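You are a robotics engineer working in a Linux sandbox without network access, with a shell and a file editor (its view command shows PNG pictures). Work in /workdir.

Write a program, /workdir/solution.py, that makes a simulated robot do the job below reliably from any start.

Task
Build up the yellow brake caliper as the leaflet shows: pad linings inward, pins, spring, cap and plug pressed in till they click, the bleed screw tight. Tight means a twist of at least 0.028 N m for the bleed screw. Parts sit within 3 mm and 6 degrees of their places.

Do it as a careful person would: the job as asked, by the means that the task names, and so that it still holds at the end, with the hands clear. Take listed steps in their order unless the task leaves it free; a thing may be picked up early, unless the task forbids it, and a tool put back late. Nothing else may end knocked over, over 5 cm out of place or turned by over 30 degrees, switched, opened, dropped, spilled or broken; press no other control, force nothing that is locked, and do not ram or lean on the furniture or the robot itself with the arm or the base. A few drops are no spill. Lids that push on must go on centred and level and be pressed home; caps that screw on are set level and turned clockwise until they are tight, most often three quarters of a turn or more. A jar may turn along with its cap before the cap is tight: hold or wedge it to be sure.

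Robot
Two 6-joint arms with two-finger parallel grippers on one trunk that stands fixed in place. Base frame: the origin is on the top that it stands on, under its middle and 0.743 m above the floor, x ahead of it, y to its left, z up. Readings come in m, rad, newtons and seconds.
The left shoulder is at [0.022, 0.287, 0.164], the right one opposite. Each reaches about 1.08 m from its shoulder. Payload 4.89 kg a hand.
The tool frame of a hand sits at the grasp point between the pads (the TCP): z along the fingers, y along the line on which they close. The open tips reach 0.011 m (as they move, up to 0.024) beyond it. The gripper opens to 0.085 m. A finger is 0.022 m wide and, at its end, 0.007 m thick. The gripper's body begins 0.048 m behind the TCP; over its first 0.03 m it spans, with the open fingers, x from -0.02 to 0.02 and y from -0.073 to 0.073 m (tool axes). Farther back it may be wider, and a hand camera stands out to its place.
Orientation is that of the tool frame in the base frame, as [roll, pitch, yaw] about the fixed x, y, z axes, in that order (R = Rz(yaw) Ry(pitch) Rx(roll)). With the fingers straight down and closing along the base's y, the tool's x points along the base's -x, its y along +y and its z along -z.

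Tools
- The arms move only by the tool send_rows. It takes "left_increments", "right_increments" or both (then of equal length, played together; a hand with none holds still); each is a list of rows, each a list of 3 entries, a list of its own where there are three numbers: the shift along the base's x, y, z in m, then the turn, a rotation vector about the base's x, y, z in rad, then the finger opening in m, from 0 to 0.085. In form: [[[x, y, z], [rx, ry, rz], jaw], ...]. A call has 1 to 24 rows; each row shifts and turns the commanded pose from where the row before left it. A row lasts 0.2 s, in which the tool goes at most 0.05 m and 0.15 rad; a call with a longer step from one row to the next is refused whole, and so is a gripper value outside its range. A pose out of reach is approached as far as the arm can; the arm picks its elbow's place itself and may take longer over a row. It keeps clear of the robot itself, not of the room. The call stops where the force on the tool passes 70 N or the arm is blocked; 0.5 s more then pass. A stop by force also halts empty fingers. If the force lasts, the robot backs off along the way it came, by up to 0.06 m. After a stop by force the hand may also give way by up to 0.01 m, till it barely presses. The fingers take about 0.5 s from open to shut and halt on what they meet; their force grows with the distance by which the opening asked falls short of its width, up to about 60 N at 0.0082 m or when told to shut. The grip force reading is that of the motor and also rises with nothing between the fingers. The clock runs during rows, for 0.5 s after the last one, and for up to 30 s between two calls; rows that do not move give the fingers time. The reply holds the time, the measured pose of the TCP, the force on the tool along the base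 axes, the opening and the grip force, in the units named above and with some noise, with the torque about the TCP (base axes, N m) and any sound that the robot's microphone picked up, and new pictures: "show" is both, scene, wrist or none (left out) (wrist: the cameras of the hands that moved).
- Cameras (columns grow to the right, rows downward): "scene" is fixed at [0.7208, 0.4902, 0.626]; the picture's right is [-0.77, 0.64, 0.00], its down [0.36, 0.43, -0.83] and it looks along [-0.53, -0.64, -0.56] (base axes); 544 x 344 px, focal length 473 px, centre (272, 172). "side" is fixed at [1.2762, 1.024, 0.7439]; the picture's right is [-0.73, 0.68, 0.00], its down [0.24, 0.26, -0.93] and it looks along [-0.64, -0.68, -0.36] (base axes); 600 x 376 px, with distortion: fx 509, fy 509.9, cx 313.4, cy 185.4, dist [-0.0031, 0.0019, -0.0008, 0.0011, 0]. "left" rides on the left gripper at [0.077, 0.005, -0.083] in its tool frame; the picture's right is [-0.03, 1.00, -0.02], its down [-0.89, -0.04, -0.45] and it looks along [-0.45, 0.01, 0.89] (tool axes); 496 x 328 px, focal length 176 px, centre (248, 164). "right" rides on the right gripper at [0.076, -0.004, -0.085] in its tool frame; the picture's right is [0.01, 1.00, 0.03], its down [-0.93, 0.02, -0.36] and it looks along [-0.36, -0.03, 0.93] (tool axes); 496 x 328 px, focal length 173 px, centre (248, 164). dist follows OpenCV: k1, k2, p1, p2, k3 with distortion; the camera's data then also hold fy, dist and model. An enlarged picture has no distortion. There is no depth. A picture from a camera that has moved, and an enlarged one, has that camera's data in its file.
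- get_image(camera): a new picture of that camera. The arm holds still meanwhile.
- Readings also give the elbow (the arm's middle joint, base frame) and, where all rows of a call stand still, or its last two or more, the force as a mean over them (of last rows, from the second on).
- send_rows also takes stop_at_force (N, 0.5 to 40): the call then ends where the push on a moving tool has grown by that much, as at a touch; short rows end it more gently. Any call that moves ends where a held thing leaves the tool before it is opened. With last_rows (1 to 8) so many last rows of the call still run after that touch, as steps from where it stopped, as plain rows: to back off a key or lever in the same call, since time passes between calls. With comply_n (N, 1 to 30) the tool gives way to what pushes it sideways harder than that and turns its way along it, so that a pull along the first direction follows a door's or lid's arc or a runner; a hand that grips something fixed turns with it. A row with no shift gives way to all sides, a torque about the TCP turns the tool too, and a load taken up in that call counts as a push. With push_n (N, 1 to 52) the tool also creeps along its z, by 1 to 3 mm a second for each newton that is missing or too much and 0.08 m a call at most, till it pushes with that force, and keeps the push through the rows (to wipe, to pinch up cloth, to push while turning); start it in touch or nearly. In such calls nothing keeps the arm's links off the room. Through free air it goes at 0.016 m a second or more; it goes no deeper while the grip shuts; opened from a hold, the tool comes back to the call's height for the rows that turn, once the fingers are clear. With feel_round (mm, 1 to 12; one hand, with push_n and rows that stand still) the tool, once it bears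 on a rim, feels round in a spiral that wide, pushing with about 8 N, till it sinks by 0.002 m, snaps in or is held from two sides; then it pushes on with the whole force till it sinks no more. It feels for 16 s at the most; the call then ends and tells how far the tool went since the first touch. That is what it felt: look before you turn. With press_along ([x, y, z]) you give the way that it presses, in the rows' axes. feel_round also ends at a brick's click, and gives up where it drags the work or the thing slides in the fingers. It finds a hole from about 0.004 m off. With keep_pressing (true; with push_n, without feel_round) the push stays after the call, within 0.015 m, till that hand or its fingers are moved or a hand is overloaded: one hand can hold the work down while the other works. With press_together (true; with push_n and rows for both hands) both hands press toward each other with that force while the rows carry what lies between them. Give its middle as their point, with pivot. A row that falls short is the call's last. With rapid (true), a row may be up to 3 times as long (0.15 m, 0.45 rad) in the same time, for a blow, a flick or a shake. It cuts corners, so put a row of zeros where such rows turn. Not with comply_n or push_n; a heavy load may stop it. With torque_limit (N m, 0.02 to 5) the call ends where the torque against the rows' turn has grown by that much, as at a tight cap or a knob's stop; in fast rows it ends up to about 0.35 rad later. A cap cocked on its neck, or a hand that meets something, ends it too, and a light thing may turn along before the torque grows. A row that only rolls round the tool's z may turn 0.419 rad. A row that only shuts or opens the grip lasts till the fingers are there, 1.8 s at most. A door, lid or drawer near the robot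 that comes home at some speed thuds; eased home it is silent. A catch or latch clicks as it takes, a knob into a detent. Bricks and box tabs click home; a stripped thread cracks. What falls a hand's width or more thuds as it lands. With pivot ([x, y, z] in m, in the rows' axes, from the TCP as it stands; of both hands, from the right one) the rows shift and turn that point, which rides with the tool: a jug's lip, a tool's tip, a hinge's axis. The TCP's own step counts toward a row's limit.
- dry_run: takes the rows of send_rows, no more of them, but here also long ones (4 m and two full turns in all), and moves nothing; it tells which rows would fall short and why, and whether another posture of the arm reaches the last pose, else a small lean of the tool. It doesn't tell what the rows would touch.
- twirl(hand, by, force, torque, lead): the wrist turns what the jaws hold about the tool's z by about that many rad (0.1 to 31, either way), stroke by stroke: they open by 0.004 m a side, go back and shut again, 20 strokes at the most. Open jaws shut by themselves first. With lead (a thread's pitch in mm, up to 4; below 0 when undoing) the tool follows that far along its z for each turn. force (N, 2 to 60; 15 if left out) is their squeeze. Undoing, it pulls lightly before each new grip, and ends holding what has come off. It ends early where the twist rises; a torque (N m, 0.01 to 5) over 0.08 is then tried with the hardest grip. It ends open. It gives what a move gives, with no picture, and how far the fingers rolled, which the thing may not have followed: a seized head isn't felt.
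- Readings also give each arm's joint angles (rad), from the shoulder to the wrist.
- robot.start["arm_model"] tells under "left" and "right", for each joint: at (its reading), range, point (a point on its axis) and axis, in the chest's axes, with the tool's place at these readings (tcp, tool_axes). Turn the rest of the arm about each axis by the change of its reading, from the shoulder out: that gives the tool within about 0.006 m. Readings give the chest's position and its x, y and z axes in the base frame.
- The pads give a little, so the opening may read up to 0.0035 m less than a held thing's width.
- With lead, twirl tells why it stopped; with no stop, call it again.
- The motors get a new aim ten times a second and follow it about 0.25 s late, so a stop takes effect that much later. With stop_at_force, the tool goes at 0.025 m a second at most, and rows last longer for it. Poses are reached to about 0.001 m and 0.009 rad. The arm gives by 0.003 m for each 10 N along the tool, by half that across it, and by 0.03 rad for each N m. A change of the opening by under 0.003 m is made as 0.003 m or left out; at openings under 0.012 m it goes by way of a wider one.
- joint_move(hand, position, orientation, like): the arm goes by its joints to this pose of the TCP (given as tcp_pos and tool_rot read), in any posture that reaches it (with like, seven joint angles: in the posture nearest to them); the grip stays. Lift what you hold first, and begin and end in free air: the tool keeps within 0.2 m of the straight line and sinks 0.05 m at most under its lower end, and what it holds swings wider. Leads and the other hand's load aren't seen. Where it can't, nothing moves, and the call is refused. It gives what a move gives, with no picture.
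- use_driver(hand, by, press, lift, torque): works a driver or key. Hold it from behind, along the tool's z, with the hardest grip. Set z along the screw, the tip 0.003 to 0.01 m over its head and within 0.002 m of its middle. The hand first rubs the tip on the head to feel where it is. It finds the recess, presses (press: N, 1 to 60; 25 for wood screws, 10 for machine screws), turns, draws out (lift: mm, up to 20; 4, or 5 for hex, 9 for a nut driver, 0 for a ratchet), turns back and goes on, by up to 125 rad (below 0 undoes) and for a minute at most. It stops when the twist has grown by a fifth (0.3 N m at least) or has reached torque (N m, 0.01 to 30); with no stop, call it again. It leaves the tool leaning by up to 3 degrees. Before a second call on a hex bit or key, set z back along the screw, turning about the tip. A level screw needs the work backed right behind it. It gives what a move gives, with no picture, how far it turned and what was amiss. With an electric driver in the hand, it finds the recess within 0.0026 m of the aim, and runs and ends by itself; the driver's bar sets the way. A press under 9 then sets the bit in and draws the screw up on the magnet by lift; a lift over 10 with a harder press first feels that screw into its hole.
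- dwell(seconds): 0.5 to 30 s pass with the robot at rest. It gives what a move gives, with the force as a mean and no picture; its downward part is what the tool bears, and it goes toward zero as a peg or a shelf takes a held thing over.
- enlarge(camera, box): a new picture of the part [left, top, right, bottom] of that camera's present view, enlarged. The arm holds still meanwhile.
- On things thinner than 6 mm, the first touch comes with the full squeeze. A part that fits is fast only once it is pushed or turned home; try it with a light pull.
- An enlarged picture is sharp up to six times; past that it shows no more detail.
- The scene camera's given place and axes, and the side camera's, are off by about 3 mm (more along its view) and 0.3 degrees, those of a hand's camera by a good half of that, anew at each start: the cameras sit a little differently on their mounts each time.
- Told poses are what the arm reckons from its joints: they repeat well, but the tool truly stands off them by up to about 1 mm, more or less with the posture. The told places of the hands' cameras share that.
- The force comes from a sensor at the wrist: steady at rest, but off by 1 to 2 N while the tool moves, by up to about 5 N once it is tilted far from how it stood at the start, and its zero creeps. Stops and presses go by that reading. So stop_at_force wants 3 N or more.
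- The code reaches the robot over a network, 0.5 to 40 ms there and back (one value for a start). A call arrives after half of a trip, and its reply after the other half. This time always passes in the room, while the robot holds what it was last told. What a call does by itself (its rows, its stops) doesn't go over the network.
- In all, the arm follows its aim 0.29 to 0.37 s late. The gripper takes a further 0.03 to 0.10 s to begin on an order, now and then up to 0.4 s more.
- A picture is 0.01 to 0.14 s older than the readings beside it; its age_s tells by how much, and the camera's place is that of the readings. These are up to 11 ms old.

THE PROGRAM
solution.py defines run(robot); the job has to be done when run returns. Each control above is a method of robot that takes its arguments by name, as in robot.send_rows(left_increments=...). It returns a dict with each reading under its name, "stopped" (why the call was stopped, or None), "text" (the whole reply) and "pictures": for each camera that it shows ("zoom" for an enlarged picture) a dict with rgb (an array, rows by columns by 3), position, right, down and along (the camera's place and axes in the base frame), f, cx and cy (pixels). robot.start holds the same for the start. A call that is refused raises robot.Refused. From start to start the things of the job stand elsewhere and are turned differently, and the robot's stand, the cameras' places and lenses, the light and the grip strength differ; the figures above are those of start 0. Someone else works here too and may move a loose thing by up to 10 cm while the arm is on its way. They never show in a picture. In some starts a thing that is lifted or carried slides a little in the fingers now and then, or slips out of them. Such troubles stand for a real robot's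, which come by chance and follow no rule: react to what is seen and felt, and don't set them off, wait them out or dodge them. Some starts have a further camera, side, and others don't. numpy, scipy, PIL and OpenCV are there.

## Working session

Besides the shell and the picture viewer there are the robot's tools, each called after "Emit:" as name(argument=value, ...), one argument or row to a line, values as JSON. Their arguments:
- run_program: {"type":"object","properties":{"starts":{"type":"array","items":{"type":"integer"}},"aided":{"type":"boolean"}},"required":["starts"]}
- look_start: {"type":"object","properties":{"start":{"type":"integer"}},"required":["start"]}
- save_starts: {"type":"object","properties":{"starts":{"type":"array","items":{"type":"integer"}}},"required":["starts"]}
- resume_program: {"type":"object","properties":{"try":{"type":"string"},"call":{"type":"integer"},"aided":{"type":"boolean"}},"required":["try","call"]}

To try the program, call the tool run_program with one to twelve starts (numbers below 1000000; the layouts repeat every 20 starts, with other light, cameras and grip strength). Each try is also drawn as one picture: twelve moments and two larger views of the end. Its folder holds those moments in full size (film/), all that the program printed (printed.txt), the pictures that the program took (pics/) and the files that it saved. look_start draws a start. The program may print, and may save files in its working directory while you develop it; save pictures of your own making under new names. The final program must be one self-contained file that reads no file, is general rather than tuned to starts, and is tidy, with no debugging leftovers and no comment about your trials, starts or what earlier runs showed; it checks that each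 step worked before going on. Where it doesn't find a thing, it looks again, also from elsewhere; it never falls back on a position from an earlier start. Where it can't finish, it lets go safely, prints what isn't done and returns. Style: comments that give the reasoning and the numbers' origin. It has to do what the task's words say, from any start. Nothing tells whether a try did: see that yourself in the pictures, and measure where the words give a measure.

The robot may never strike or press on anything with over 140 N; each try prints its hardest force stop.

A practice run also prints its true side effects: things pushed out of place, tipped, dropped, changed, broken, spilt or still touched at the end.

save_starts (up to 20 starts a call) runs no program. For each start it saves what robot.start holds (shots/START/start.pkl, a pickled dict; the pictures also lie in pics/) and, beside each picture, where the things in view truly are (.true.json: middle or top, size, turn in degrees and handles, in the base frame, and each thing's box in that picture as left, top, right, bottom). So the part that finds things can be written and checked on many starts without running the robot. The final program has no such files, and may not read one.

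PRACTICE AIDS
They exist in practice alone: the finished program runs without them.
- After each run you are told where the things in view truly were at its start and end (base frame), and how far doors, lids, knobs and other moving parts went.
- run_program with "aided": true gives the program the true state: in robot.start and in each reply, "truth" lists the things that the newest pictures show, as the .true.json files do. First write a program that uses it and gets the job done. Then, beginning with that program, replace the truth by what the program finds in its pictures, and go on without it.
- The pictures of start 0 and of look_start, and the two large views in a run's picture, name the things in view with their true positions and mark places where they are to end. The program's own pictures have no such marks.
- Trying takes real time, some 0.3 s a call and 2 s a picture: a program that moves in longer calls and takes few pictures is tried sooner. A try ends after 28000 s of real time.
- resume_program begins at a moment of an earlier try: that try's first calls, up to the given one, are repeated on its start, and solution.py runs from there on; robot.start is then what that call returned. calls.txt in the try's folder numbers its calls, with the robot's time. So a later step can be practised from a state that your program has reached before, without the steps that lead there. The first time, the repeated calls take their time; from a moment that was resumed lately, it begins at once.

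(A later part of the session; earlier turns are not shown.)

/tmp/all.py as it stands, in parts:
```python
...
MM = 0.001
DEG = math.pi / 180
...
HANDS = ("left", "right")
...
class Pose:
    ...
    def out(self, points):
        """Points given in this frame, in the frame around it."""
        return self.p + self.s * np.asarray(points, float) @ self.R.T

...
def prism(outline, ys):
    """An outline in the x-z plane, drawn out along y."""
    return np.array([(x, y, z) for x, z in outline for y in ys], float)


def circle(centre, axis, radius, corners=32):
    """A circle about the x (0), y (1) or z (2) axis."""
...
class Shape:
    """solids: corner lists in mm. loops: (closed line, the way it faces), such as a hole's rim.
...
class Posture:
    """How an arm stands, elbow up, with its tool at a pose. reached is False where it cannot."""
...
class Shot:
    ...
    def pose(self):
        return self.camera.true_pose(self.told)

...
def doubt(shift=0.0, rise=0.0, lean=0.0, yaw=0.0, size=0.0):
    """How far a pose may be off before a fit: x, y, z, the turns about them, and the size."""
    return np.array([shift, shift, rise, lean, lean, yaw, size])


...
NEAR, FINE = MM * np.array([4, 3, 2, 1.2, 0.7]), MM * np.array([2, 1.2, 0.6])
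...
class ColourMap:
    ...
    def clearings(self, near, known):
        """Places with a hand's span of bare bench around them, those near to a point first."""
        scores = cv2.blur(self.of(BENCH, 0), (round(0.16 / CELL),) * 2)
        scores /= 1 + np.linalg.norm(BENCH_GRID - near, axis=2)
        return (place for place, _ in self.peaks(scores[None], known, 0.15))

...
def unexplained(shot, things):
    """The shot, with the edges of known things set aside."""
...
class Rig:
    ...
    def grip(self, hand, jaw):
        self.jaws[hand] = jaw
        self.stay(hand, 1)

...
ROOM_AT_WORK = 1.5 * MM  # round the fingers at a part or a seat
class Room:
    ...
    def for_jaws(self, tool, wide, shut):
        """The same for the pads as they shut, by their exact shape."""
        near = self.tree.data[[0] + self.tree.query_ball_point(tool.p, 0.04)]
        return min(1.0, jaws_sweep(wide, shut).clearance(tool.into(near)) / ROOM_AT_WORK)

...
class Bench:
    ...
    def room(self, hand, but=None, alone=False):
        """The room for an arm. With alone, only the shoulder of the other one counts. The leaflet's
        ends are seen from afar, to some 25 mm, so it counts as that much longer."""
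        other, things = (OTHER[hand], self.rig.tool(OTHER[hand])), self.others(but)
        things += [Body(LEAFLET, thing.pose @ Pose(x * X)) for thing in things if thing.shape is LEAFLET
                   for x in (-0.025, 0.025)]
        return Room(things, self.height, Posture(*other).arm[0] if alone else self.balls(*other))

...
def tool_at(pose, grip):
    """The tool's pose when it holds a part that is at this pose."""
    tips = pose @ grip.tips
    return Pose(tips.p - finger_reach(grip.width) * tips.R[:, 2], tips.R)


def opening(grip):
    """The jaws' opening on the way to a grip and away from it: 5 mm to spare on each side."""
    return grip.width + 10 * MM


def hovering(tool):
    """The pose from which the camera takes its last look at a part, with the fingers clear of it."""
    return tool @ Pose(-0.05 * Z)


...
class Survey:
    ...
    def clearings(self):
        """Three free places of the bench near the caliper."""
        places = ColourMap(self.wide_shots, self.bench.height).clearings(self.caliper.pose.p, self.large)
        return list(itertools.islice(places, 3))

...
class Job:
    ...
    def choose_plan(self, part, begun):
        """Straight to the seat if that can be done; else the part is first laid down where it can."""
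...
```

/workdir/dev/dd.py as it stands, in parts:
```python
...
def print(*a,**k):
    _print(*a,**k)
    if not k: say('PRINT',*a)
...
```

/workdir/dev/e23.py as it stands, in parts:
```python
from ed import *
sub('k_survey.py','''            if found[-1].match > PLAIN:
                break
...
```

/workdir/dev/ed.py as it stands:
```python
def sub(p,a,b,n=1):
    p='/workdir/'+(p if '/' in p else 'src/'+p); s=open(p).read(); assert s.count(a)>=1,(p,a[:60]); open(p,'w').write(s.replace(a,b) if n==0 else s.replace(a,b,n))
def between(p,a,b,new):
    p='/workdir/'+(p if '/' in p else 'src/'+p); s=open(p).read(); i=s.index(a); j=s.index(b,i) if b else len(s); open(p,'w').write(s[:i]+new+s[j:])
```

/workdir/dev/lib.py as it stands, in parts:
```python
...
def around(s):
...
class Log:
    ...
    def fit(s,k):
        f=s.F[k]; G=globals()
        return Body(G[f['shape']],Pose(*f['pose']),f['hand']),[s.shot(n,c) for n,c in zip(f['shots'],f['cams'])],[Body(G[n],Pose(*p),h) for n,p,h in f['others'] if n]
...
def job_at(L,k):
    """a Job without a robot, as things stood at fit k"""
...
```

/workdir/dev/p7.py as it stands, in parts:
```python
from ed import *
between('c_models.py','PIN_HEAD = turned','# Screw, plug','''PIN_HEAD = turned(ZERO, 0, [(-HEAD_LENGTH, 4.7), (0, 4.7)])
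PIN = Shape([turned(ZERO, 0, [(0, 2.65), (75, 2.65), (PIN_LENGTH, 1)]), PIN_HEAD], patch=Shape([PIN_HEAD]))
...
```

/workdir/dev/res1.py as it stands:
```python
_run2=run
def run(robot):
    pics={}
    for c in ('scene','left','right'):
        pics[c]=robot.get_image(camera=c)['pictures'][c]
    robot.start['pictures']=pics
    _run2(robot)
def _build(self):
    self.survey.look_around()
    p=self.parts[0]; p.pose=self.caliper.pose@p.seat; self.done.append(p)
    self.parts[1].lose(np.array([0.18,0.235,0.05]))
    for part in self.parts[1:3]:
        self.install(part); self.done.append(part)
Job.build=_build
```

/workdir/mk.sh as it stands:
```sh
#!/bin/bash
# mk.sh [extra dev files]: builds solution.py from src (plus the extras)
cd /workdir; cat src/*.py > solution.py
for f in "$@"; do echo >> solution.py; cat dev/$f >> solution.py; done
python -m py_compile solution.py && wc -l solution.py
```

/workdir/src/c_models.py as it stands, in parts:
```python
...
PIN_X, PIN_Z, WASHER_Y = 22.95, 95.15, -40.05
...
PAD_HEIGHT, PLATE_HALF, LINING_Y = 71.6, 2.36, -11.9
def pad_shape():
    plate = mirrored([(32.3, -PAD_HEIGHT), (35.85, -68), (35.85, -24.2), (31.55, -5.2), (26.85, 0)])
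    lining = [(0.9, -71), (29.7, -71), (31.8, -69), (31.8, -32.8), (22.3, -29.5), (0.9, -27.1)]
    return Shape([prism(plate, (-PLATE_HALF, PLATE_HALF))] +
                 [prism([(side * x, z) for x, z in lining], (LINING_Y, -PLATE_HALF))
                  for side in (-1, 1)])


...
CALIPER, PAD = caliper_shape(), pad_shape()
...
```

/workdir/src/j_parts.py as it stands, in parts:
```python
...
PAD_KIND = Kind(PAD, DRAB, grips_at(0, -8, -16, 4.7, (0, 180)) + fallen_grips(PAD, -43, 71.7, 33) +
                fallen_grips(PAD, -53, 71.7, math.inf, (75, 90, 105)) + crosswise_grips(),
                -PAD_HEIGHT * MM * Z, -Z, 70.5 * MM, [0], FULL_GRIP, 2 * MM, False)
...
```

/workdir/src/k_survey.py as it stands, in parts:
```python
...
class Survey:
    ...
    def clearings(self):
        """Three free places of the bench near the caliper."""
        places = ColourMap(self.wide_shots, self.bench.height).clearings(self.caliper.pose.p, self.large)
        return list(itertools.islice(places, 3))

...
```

```bash
cd /workdir/dev && python - <<'E'
from ed import *
sub('c_models.py','''    return Shape([prism(plate, (-PLATE_HALF, PLATE_HALF))] +
                 [prism([(side * x, z) for x, z in lining], (LINING_Y, -PLATE_HALF))
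                  for side in (-1, 1)])
''','''    holes = [(circle((side * PIN_X, face * PLATE_HALF, -8.15), 1, 4.8), face * Y)
             for side in (-1, 1) for face in (-1, 1)]
    return Shape([prism(plate, (-PLATE_HALF, PLATE_HALF))] +
                 [prism([(side * x, z) for x, z in lining], (LINING_Y, -PLATE_HALF)) for side in (-1, 1)], holes)
''')
E
cat > t61.py <<'E'
from lib import *
L=Log('057_start273')
for k in (113,292):
  J,part,b=job_at(L,k); _,shots,o=L.fit(k); shots=[unexplained(s,o) for s in shots]
  print(b.pose.out(PAD.middle),b.pose.lean/DEG); 
  for i in range(2): m=fit(b,shots,doubt(5*MM,5*MM,.2,.2),NEAR,o); print(m,b.pose.out(PAD.middle),b.pose.lean/DEG)
  part.pose=b.pose
  print(part.name,b.pose.out(PAD.middle),[c.round(2).tolist() for c in J.survey.clearings()])
  for g in part.kind.grips:
    tl=tool_at(part.pose,g)
    if tl.lean>100*DEG:
        for h in HANDS:
            r=J.bench.room(h,but=part,alone=True)
            v=(r.around(Posture(h,tl),opening(g),ROOM_AT_WORK),r.around(Posture(h,hovering(tl)),opening(g),ROOM_AT_WORK),r.for_jaws(tl,opening(g),g.width))
            if min(v)>-.2: print('  ',h,'lean',round(180-tl.lean/DEG),'cost',round(g.cost,2),'w',round(g.width*1000,1),np.round(v,2),(part.pose@g.tips).p)
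  try: p=J.choose_plan(part,False); print(p.hand,p.grip.cost,p.grip.short,p.rest and (p.rest.p,p.rest.lean/DEG))
  except Exception as e: print(repr(e))
E
python t61.py
```

```text
[0.2091 0.2277 0.0252] 106.04509178604114
0.6766964605898423 [0.2091 0.2278 0.0251] 106.05877057538426
0.6793721148746921 [0.2091 0.2278 0.025 ] 106.02203234012262
back pad [0.2091 0.2278 0.025 ] [[0.05, 0.23, -0.01], [0.44, 0.17, -0.01], [0.37, 0.33, -0.01]]
   left lean 71 cost 1.15 w 71.7 [1.  1.  0.4] [0.2068 0.2283 0.027 ]
   left lean 61 cost 1.1 w 71.7 [1.   1.   0.49] [0.2077 0.2281 0.0253]
   left lean 16 cost 1.33 w 71.7 [1.  1.  0.9] [0.2111 0.2272 0.0184]
   right lean 16 cost 1.33 w 71.7 [0.35 1.   0.9 ] [0.2111 0.2272 0.0184]
   right lean 16 cost 1.33 w 71.7 [0.35 1.   0.9 ] [0.2111 0.2272 0.0184]
   left lean 31 cost 1.25 w 71.7 [1. 1. 1.] [0.2008 0.2295 0.0232]
   left lean 16 cost 1.33 w 71.7 [1. 1. 1.] [0.2017 0.2293 0.0212]
   right lean 16 cost 1.33 w 71.7 [0.67 1.   1.  ] [0.2017 0.2293 0.0212]
   right lean 1 cost 1.4 w 71.7 [1. 1. 1.] [0.2032 0.229  0.0225]
   right lean 16 cost 1.33 w 71.7 [0.67 1.   1.  ] [0.2017 0.2293 0.0212]
   right lean 1 cost 1.4 w 71.7 [1. 1. 1.] [0.2032 0.229  0.0225]
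left 1.1500000000000001 0.033 None
[0.2093 0.2273 0.0219] 105.83163315877817
0.6929185923064154 [0.2093 0.2274 0.022 ] 101.88605179140279
0.6888264049954999 [0.2093 0.2273 0.0221] 101.78205223133837
back pad [0.2093 0.2273 0.0221] [[0.05, 0.24, -0.01], [0.44, 0.17, -0.01], [0.37, 0.33, -0.01]]
   left lean 27 cost 1.25 w 71.7 [1. 1. 1.] [0.2012 0.2293 0.0197]
   left lean 12 cost 1.33 w 71.7 [1. 1. 1.] [0.2023 0.2291 0.0177]
   right lean 12 cost 1.33 w 71.7 [1. 1. 1.] [0.2023 0.2291 0.0177]
   right lean 3 cost 1.4 w 71.7 [1. 1. 1.] [0.2037 0.2287 0.0191]
   right lean 12 cost 1.33 w 71.7 [1. 1. 1.] [0.2023 0.2291 0.0177]
   right lean 3 cost 1.4 w 71.7 [1. 1. 1.] [0.2037 0.2287 0.0191]
right 1.3250000000000002 inf (array([0.0226, 0.2146, 0.0049]), 90.0)
```

```bash
cd /workdir/dev && python - <<'E'
from ed import *
sub('k_survey.py','"""Three free places of the bench near the caliper."""','"""Five free places of the bench near the caliper."""')
sub('k_survey.py','return list(itertools.islice(places, 3))','return list(itertools.islice(places, 5))')
E
cd .. && ./mk.sh debug.py res1.py
```

```text
2421 solution.py
```

Emit:
resume_program(
  try="055_start273",
  call=284,
)

```text
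start 273: the program ran to its end; ended at 608 s after 92 calls; force stops 0; side effects: none; picture: runs/058_start273/film.png
truly, at the start (base frame, m): caliper pad middle [0.17, 0.236, 0.042], turned 77.0 degrees; caliper pad middle [0.235, 0.222, 0.042], turned 77.0 degrees; pad pin middle [0.127, -0.155, 0.024], turned -126.0 degrees; pad pin middle [0.1, -0.194, 0.024], turned -126.0 degrees; pad spring middle [0.337, 0.197, 0.006], turned -103.0 degrees; bleed screw middle [0.111, -0.261, 0.016], turned -93.0 degrees; dust cap middle [0.041, -0.194, 0.019], turned 105.0 degrees; inlet plug middle [0.083, -0.3, 0.014], turned 51.0 degrees; leaflet middle [0.404, -0.134, 0.117], turned -74.0 degrees; brake cleaner can middle [0.629, 0.516, 0.093], turned -87.0 degrees
truly, at the end (base frame, m): caliper pad middle [0.21, 0.227, 0.023], turned 78.0 degrees; caliper pad middle [0.158, 0.053, 0.061], turned -95.0 degrees; pad pin middle [0.127, -0.155, 0.024], turned -126.0 degrees; pad pin middle [0.1, -0.194, 0.024], turned -126.0 degrees; pad spring middle [0.337, 0.197, 0.006], turned -103.0 degrees; bleed screw middle [0.111, -0.261, 0.016], turned -93.0 degrees; dust cap middle [0.041, -0.194, 0.019], turned 105.0 degrees; inlet plug middle [0.083, -0.3, 0.014], turned 51.0 degrees
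front pad: neither hand has room to take it
front pad: neither hand has room to take it
front pad: neither hand has room to take it
Stopped: the front pad could not be put in. Not fitted: front pad, first pin, second pin, spring, bleed screw, inlet plug, dust cap
real 222 s, cpu 125, 51 pictures, 207 MB
```

```bash
cd /workdir && grep "fit#.*m0\.[6-9]\|PRINT\|as_fallen" runs/058_start273/trace.txt | cut -c1-140 | head -50; grep -v "fit#" runs/058_start273/trace.txt | cut -c1-120 | head -40
```

```text
 442.5  fit#6 calibrated_fit CALIPER [139.3, 55.4, -6.3] [-0.0, 0.0, -94.7] s0.997 d[-0.7, 0.9, -7.9] m0.65 n6122 ['sc8', 'le9', 'ri10', 'sc
 442.5  fit#7 calibrated_fit CALIPER [139.2, 55.1, -6.6] [-0.0, 0.0, -94.7] s0.997 d[-0.1, -0.3, -0.3] m0.65 n6096 ['sc8', 'le9', 'ri10', 's
 442.5  fit#8 right_way_round CALIPER [139.2, 55.1, -6.6] [-0.0, 0.0, 85.3] s0.997 d[-0.0, 0.0, -0.0] m0.60 n3774 ['sc8', 'le9', 'ri10']
 442.5  fit#9 right_way_round CALIPER [139.2, 55.1, -6.6] [-0.0, 0.0, -94.7] s0.997 d[-0.0, 0.0, -0.0] m0.66 n3768 ['sc8', 'le9', 'ri10']
 442.5  fit#10 match_among LEAFLET [401.9, -133.9, -6.4] [0.0, 0.0, -74.3] s0.952 d[-0.2, -2.0, 0.2] m0.89 n1018 ['sc0', 'le1', 'ri2', 'le3'
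 442.5  fit#11 match_among LEAFLET [401.9, -133.9, -6.4] [0.0, 0.0, -74.2] s0.952 d[-0.2, 4.1, 0.2] m0.88 n1018 ['sc0', 'le1', 'ri2', 'le3',
 442.5  fit#12 match_among LEAFLET [401.8, -133.9, -6.4] [0.0, 0.0, -74.3] s0.952 d[5.8, -2.0, 0.2] m0.88 n1018 ['sc0', 'le1', 'ri2', 'le3',
 442.5  fit#13 match_among LEAFLET [401.9, -133.9, -6.4] [0.0, 0.0, -74.3] s0.952 d[5.9, 16.2, 0.2] m0.89 n1018 ['sc0', 'le1', 'ri2', 'le3',
 442.5  fit#15 right_way_round LEAFLET [401.8, -133.9, -6.3] [0.0, 0.0, -74.2] s0.952 d[-0.0, 0.0, 0.1] m0.88 n1018 ['sc0', 'le1', 'ri2', 'l
 442.5  fit#16 match_among BLOCK [89.7, -215.6, -6.2] [-0.0, -0.0, 54.2] s0.997 d[-1.6, -1.2, 0.4] m0.63 n958 ['sc11', 'ri12']
 442.5  fit#18 match_among BLOCK [89.7, -215.6, -6.2] [-0.0, -0.0, 54.2] s0.997 d[1.9, -4.7, 0.4] m0.63 n958 ['sc11', 'ri12']
 442.5  fit#20 right_way_round BLOCK [89.8, -215.6, -6.2] [-0.0, -0.0, -125.8] s0.997 d[0.1, 0.0, 0.1] m0.76 n1037 ['sc11', 'ri12']
 442.5  fit#21 right_way_round BLOCK [89.7, -215.6, -6.2] [-0.0, -0.0, 54.2] s0.997 d[-0.0, 0.0, 0.0] m0.64 n957 ['sc11', 'ri12']
 442.5  fit#22 match_among RACK [204.4, 229.7, -6.7] [-0.0, -0.0, 77.3] s0.997 d[0.4, 1.3, -0.1] m0.66 n1544 ['sc13', 'ri14']
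 442.5  fit#23 match_among RACK [204.4, 229.7, -6.7] [-0.0, -0.0, 77.3] s0.997 d[3.2, 1.3, -0.1] m0.66 n1544 ['sc13', 'ri14']
 442.5  fit#26 right_way_round RACK [204.4, 229.7, -6.7] [0.0, 0.0, -102.6] s0.997 d[-0.0, 0.0, -0.0] m0.67 n1541 ['sc13', 'ri14']
 442.5  fit#27 right_way_round RACK [204.4, 229.7, -6.7] [-0.0, -0.0, 77.3] s0.997 d[-0.0, 0.0, -0.0] m0.66 n1542 ['sc13', 'ri14']
 460.2  fit#36 follow RACK [204.0, 229.3, -6.9] [-0.0, 0.0, -102.8] s0.997 d[-0.4, -0.4, -0.2] m0.67 n450 ['ri19']
 486.0  fit#77 calibrated_fit CALIPER [139.2, 54.6, -6.6] [-0.1, 0.0, -94.7] s0.998 d[0.0, -0.5, -0.0] m0.71 n9725 ['sc8', 'le9', 'ri10', 'r
 486.0  fit#78 calibrated_fit CALIPER [139.2, 54.6, -6.6] [-0.1, 0.0, -94.7] s0.998 d[-0.0, 0.0, 0.0] m0.71 n9712 ['sc8', 'le9', 'ri10', 'ri
 489.7  fit#97 <lambda> PAD [244.1, 220.1, 20.1] [102.3, 2.0, 78.5] s0.997 d[0.8, 2.0, 5.7] m0.62 n669 ['ri24', 'ri29']
 489.7  fit#98 <lambda> PAD [244.2, 220.0, 20.3] [102.0, 1.8, 78.4] s0.997 d[0.7, 0.9, -2.0] m0.61 n668 ['ri24', 'ri29']
 489.7  fit#100 <lambda> PAD [244.1, 220.1, 19.9] [102.5, 2.7, 78.7] s0.997 d[0.5, 0.9, 5.3] m0.62 n667 ['ri24', 'ri29']
 489.7  fit#102 <lambda> PAD [244.2, 220.0, 20.5] [101.9, 1.9, 78.4] s0.997 d[0.3, -1.4, -9.9] m0.61 n667 ['ri24', 'ri29']
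 489.7  fit#103 <lambda> PAD [244.1, 220.1, 19.8] [102.6, 2.9, 78.7] s0.997 d[0.2, -0.3, 5.4] m0.63 n667 ['ri24', 'ri29']
 489.7  fit#104 <lambda> PAD [244.1, 220.1, 20.0] [102.4, 2.7, 78.6] s0.997 d[0.1, -1.4, -2.3] m0.61 n668 ['ri24', 'ri29']
 489.7  fit#105 <lambda> PAD [244.2, 220.1, 20.4] [102.0, 2.5, 78.5] s0.997 d[0.0, -2.5, -9.9] m0.60 n667 ['ri24', 'ri29']
 489.7  fit#106 <lambda> PAD [243.8, 220.1, 18.4] [106.3, 0.8, 78.0] s0.997 d[1.3, -0.3, 19.3] m0.64 n735 ['ri24', 'ri29']
 489.7  fit#107 <lambda> PAD [244.0, 220.0, 19.2] [105.8, 1.2, 78.1] s0.997 d[1.3, -1.4, 12.2] m0.68 n729 ['ri24', 'ri29']
 489.7  fit#108 <lambda> PAD [244.0, 220.0, 19.6] [105.7, 1.1, 78.1] s0.997 d[1.2, -2.5, 4.6] m0.67 n731 ['ri24', 'ri29']
 489.7  fit#109 <lambda> PAD [244.0, 220.0, 19.1] [105.8, 1.5, 78.3] s0.997 d[1.7, 0.5, 20.1] m0.67 n729 ['ri24', 'ri29']
 489.7  fit#110 <lambda> PAD [244.0, 220.0, 19.4] [105.7, 1.6, 78.2] s0.997 d[1.5, -0.6, 12.4] m0.67 n731 ['ri24', 'ri29']
 489.7  fit#111 <lambda> PAD [244.0, 220.0, 19.5] [105.7, 1.4, 78.2] s0.997 d[1.4, -1.7, 4.6] m0.67 n732 ['ri24', 'ri29']
 489.7  fit#112 <lambda> PAD [243.9, 220.0, 18.9] [105.7, 2.2, 78.5] s0.997 d[1.8, 1.3, 19.8] m0.65 n730 ['ri24', 'ri29']
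 489.7  fit#113 <lambda> PAD [244.0, 220.0, 19.2] [105.6, 2.0, 78.4] s0.997 d[1.7, 0.2, 12.2] m0.66 n728 ['ri24', 'ri29']
 489.7  fit#114 <lambda> PAD [244.0, 220.1, 19.5] [105.4, 1.8, 78.4] s0.997 d[1.6, -0.9, 4.6] m0.66 n727 ['ri24', 'ri29']
 489.7  fit#124 as_fallen PAD [245.1, 219.7, 17.7] [90.0, -0.0, 77.6] s0.997 d[1.5, 0.0, 0.1] m0.45 n352 ['ri24', 'ri29']
 489.7 PRINT front pad: neither hand has room to take it
 509.2  fit#125 follow RACK [204.5, 229.7, -6.8] [-0.0, -0.0, -102.7] s0.998 d[0.5, 0.4, 0.0] m0.66 n462 ['ri30']
 525.9  fit#185 <lambda> PAD [243.8, 220.1, 19.5] [104.2, 0.4, 78.0] s0.998 d[-0.2, 0.7, -3.0] m0.63 n724 ['ri35', 'ri36']
 525.9  fit#191 <lambda> PAD [243.5, 220.3, 20.0] [104.6, 0.4, 78.0] s0.998 d[-1.1, -1.5, -2.4] m0.60 n726 ['ri35', 'ri36']
 525.9  fit#193 <lambda> PAD [243.7, 220.1, 19.1] [104.5, 0.6, 78.1] s0.998 d[0.8, -0.7, 19.9] m0.63 n726 ['ri35', 'ri36']
 525.9  fit#194 <lambda> PAD [243.7, 220.1, 19.2] [104.5, 0.6, 78.1] s0.998 d[0.6, -1.6, 12.1] m0.64 n725 ['ri35', 'ri36']
 525.9  fit#195 <lambda> PAD [243.7, 220.1, 19.3] [104.4, 0.5, 78.0] s0.998 d[0.3, -2.4, 4.3] m0.63 n725 ['ri35', 'ri36']
 525.9  fit#196 <lambda> PAD [243.7, 220.1, 19.0] [104.5, 0.6, 78.1] s0.998 d[0.9, 0.1, 19.9] m0.63 n725 ['ri35', 'ri36']
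 525.9  fit#197 <lambda> PAD [243.7, 220.1, 19.2] [104.5, 0.6, 78.1] s0.998 d[0.7, -0.8, 12.1] m0.63 n725 ['ri35', 'ri36']
 525.9  fit#198 <lambda> PAD [243.7, 220.1, 19.3] [104.5, 0.6, 78.0] s0.998 d[0.5, -1.6, 4.2] m0.63 n724 ['ri35', 'ri36']
 525.9  fit#199 <lambda> PAD [243.7, 220.1, 19.0] [104.6, 0.8, 78.0] s0.998 d[1.1, 0.8, 19.9] m0.63 n724 ['ri35', 'ri36']
 525.9  fit#200 <lambda> PAD [243.7, 220.2, 19.1] [104.6, 0.8, 78.1] s0.998 d[0.9, 0.0, 12.0] m0.62 n725 ['ri35', 'ri36']
 525.9  fit#201 <lambda> PAD [243.7, 220.1, 19.2] [104.4, 0.7, 78.0] s0.998 d[0.7, -0.8, 4.2] m0.63 n725 ['ri35', 'ri36']
 435.5 _build look_around l 4  [154.5, 668.0, 500.0] F [-0.6, 0.5, -0.1] gap 85.1 0.0 {'head pan, tilt': [-0.134, 1.012]
 437.0 _build look_around r 4  [240.0, -224.6, 499.4] F [0.3, 0.0, 1.1] gap 14.8 0.2 {'head pan, tilt': [-0.134, 1.012]}
 439.7 _build look_around l 10  [156.2, 667.9, 500.0] F [-0.2, 0.2, -0.1] gap 85.1 0.0 {'head pan, tilt': [-0.134, 1.012
 442.5 _build look_around r 10  [239.2, -224.1, 499.4] F [-0.2, 0.7, 1.1] gap 14.8 0.0 {'head pan, tilt': [-0.134, 1.012
 442.5  way left [-1.73  0.23  0.5  -2.84] [-1.93  0.27  0.6  -1.5 ] room [1. 1.] top 0.60 n 13
 455.7 make_way travel l 13  [89.5, 719.7, 599.8] F [0.2, 0.1, -0.3] gap 85.1 0.1 {'head pan, tilt': [-0.134, 1.012]}
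 455.7  way right [ 0.3   0.23  0.5  -2.85] [ 1.21  0.62  0.18 -2.72] room [1. 1.] top 0.48 n 18
 460.2 go_over travel r 19  [154.5, 209.7, 183.3] F [0.9, -0.5, 1.3] gap 14.8 0.0 {'head pan, tilt': [-0.134, 1.012]}
 460.2  way right [ 1.21  0.62  0.18 -2.72] [ 1.24  0.62  0.18 -2.69] room [1. 1.] top 0.18 n 2
 474.0 go_over travel r 2  [135.5, 214.1, 183.3] F [0.4, -0.5, 0.5] gap 14.8 0.0 {'head pan, tilt': [-0.134, 1.012]}
 475.6 calibrate grip r 1  [135.6, 214.1, 183.3] F [0.4, -0.5, 0.4] gap 85.1 0.0 {'head pan, tilt': [-0.134, 1.012]}
 475.6  way right [ 1.24  0.62  0.18 -2.69] [ 1.1   0.36  0.18 -2.04] room [1. 1.] top 0.18 n 9
 478.2 calibrate travel r 9  [104.3, -35.0, 183.2] F [0.6, 0.6, 0.4] gap 85.1 0.1 {'head pan, tilt': [-0.134, 1.012]}
 478.2  way right [ 1.1   0.36  0.18 -2.04] [ 1.13  0.56  0.18 -1.23] room [1. 1.] top 0.18 n 7
 480.4 calibrate travel r 7  [177.5, 144.3, 183.3] F [0.2, 0.3, 0.9] gap 85.1 0.1 {'head pan, tilt': [-0.134, 1.012]}
 480.4  way right [ 1.13  0.56  0.18 -1.23] [1.01 0.52 0.18 1.79] room [1. 1.] top 0.18 n 24
 486.0 calibrate travel r 24  [228.2, 93.5, 183.5] F [0.2, 0.4, 1.1] gap 85.1 0.1 {'head pan, tilt': [-0.134, 1.012]}
 486.0  way right [1.   0.52 0.18 1.79] [1.01 0.64 0.18 1.8 ] room [1. 1.] top 0.18 n 5
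 489.7 go_over travel r 5  [281.9, 191.7, 183.5] F [-0.2, 0.0, 1.5] gap 85.1 0.1 {'head pan, tilt': [-0.134, 1.012]}
 489.7 PRINT front pad: neither hand has room to take it
 489.7  way right [1.02 0.64 0.18 1.8 ] [1.04 0.64 0.18 1.82] room [1. 1.] top 0.18 n 2
 509.2 go_over travel r 2  [269.0, 195.3, 183.7] F [-0.1, 0.1, 0.5] gap 85.1 0.1 {'head pan, tilt': [-0.134, 1.012]}
 509.2  way right [1.04 0.64 0.18 1.82] [1.17 0.63 0.18 1.95] room [1. 1.] top 0.18 n 4
 524.0 go_over travel r 4  [185.6, 214.8, 183.7] F [0.5, -0.5, 0.7] gap 85.1 0.0 {'head pan, tilt': [-0.134, 1.012]}
 524.0  way right [1.17 0.63 0.18 1.95] [1.01 0.64 0.18 1.8 ] room [1. 1.] top 0.18 n 4
 525.9 go_over travel r 4  [282.9, 191.9, 183.0] F [-0.2, 0.4, 0.6] gap 85.1 0.0 {'head pan, tilt': [-0.134, 1.012]}
 525.9 PRINT front pad: neither hand has room to take it
 525.9  way right [1.01 0.64 0.18 1.8 ] [1.04 0.64 0.18 1.82] room [1. 1.] top 0.18 n 2
 546.4 go_over travel r 2  [268.5, 196.2, 183.1] F [0.2, -0.3, 1.0] gap 85.1 0.1 {'head pan, tilt': [-0.134, 1.012]}
 546.4  way right [1.04 0.64 0.18 1.82] [1.17 0.63 0.18 1.95] room [1. 1.] top 0.18 n 4
 560.4 go_over travel r 4  [185.0, 214.3, 183.8] F [0.8, 0.1, 0.7] gap 85.1 0.1 {'head pan, tilt': [-0.134, 1.012]}
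 560.4  way right [1.17 0.63 0.18 1.96] [1.01 0.64 0.18 1.8 ] room [1. 1.] top 0.18 n 5
 562.5 go_over travel r 5  [282.4, 191.6, 183.5] F [0.4, -0.2, 0.9] gap 85.1 0.0 {'head pan, tilt': [-0.134, 1.012]}
 562.5  way right [1.01 0.64 0.18 1.8 ] [1.1  0.63 0.18 1.88] room [1. 1.] top 0.18 n 3
 566.5 go_over travel r 3  [229.0, 205.0, 183.7] F [1.0, -0.3, 0.9] gap 85.1 0.0 {'head pan, tilt': [-0.134, 1.012]}
 566.5  way right [1.1  0.63 0.18 1.88] [1.16 0.63 0.18 1.95] room [1. 1.] top 0.18 n 3
 581.1 go_over travel r 3  [186.7, 213.4, 183.1] F [0.7, 0.1, 0.8] gap 85.1 0.1 {'head pan, tilt': [-0.134, 1.012]}
 581.1  way right [1.16 0.63 0.18 1.94] [1.01 0.64 0.18 1.8 ] room [1. 1.] top 0.18 n 5
 583.2 go_over travel r 5  [285.4, 192.3, 183.1] F [-0.3, 0.1, 1.1] gap 85.1 0.1 {'head pan, tilt': [-0.134, 1.012]}
 583.2 PRINT front pad: neither hand has room to take it
```

```bash
cd /workdir/dev && sed -i 's/math.inf, (75, 90, 105))/math.inf, (45, 60, 90))/' ../src/j_parts.py && cat > t61.py <<'E'
from lib import *
import time
L=Log('058_start273')
for k in (107,194):
  J,part,b=job_at(L,k)
  part.pose=b.pose
  print(part.name,b.pose.out(PAD.middle),[c.round(2).tolist() for c in J.survey.clearings()])
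  for g in part.kind.grips:
    tl=tool_at(part.pose,g)
    if tl.lean>100*DEG:
        for h in HANDS:
            r=J.bench.room(h,but=part,alone=True)
            v=(r.around(Posture(h,tl),opening(g),ROOM_AT_WORK),r.around(Posture(h,hovering(tl)),opening(g),ROOM_AT_WORK),r.for_jaws(tl,opening(g),g.width))
            if min(v)>-.2: print('  ',h,'lean',round(180-tl.lean/DEG),'cost',round(g.cost,2),'w',round(g.width*1000,1),np.round(v,2),(part.pose@g.tips).p)
  part.seat=J.parts[1].seat; t=time.time()
  try: p=J.choose_plan(part,False); print(p.hand,p.grip.cost,p.grip.short,p.rest and (p.rest.p,p.rest.lean/DEG),time.time()-t)
  except Exception as e: print(repr(e))
E
python t61.py
```

```text
back pad [0.2091 0.2275 0.0244] [[0.05, 0.24, -0.01], [0.44, 0.17, -0.01], [0.37, 0.32, -0.01], [0.25, -0.31, -0.01], [0.25, 0.41, -0.01]]
   left lean 61 cost 1.1 w 71.7 [1. 1. 1.] [0.1983 0.2298 0.0274]
   left lean 46 cost 1.18 w 71.7 [1. 1. 1.] [0.1996 0.2295 0.0249]
   left lean 16 cost 1.33 w 71.7 [1. 1. 1.] [0.2017 0.2289 0.0204]
   right lean 16 cost 1.33 w 71.7 [0.68 1.   1.  ] [0.2017 0.2289 0.0204]
   right lean 16 cost 1.33 w 71.7 [0.68 1.   1.  ] [0.2017 0.2289 0.0204]
left 1.1 inf (array([0.048 , 0.24  , 0.0648]), 0.0) 0.8849825859069824
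back pad [0.2087 0.2276 0.0235] [[0.05, 0.24, -0.01], [0.44, 0.17, -0.01], [0.37, 0.32, -0.01], [0.25, -0.31, -0.01], [0.25, 0.41, -0.01]]
   left lean 14 cost 1.33 w 71.7 [0.44 1.   0.16] [0.2109 0.227  0.0169]
   right lean 14 cost 1.33 w 71.7 [0.44 1.   0.16] [0.2109 0.227  0.0169]
   right lean 14 cost 1.33 w 71.7 [0.44 1.   0.16] [0.2109 0.227  0.0169]
   left lean 59 cost 1.1 w 71.7 [1. 1. 1.] [0.1979 0.2299 0.0262]
   left lean 44 cost 1.18 w 71.7 [1. 1. 1.] [0.1992 0.2296 0.0238]
   left lean 14 cost 1.33 w 71.7 [1. 1. 1.] [0.2014 0.2291 0.0194]
   right lean 14 cost 1.33 w 71.7 [0.88 1.   1.  ] [0.2014 0.2291 0.0194]
   right lean 14 cost 1.33 w 71.7 [0.88 1.   1.  ] [0.2014 0.2291 0.0194]
left 1.1 inf (array([0.048 , 0.24  , 0.0649]), 0.0) 0.9158492088317871
```

```bash
cd /workdir && ./mk.sh debug.py res1.py
```

```text
2421 solution.py
```

Emit:
resume_program(
  try="055_start273",
  call=284,
)

```text
start 273: the program ran to its end; ended at 681 s after 184 calls; force stops 0; side effects: none; picture: runs/059_start273/film.png
truly, at the start (base frame, m): caliper pad middle [0.17, 0.236, 0.042], turned 77.0 degrees; caliper pad middle [0.235, 0.222, 0.042], turned 77.0 degrees; pad pin middle [0.127, -0.155, 0.024], turned -126.0 degrees; pad pin middle [0.1, -0.194, 0.024], turned -126.0 degrees; pad spring middle [0.337, 0.197, 0.006], turned -103.0 degrees; bleed screw middle [0.111, -0.261, 0.016], turned -93.0 degrees; dust cap middle [0.041, -0.194, 0.019], turned 105.0 degrees; inlet plug middle [0.083, -0.3, 0.014], turned 51.0 degrees; leaflet middle [0.404, -0.134, 0.117], turned -74.0 degrees; brake cleaner can middle [0.629, 0.516, 0.093], turned -87.0 degrees
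truly, at the end (base frame, m): caliper pad middle [0.121, 0.056, 0.061], turned 85.0 degrees; caliper pad middle [0.158, 0.053, 0.061], turned -95.0 degrees; pad pin middle [0.135, 0.078, 0.088], turned -95.0 degrees; pad pin middle [0.1, -0.194, 0.024], turned -126.0 degrees; pad spring middle [0.337, 0.197, 0.006], turned -103.0 degrees; bleed screw middle [0.111, -0.261, 0.016], turned -93.0 degrees; dust cap middle [0.041, -0.194, 0.019], turned 105.0 degrees; inlet plug middle [0.083, -0.3, 0.014], turned 51.0 degrees
real 251 s, cpu 62, 57 pictures, 208 MB
```

```bash
cd /workdir && ./mk.sh debug.py && python dev/lint.py; awk 'length>120' src/*.py; rm -rf runs/04[0-8]_*/shot*.png runs/04[0-8]_*/pics
```

```text
2406 solution.py
undefined []
unused [] []
```

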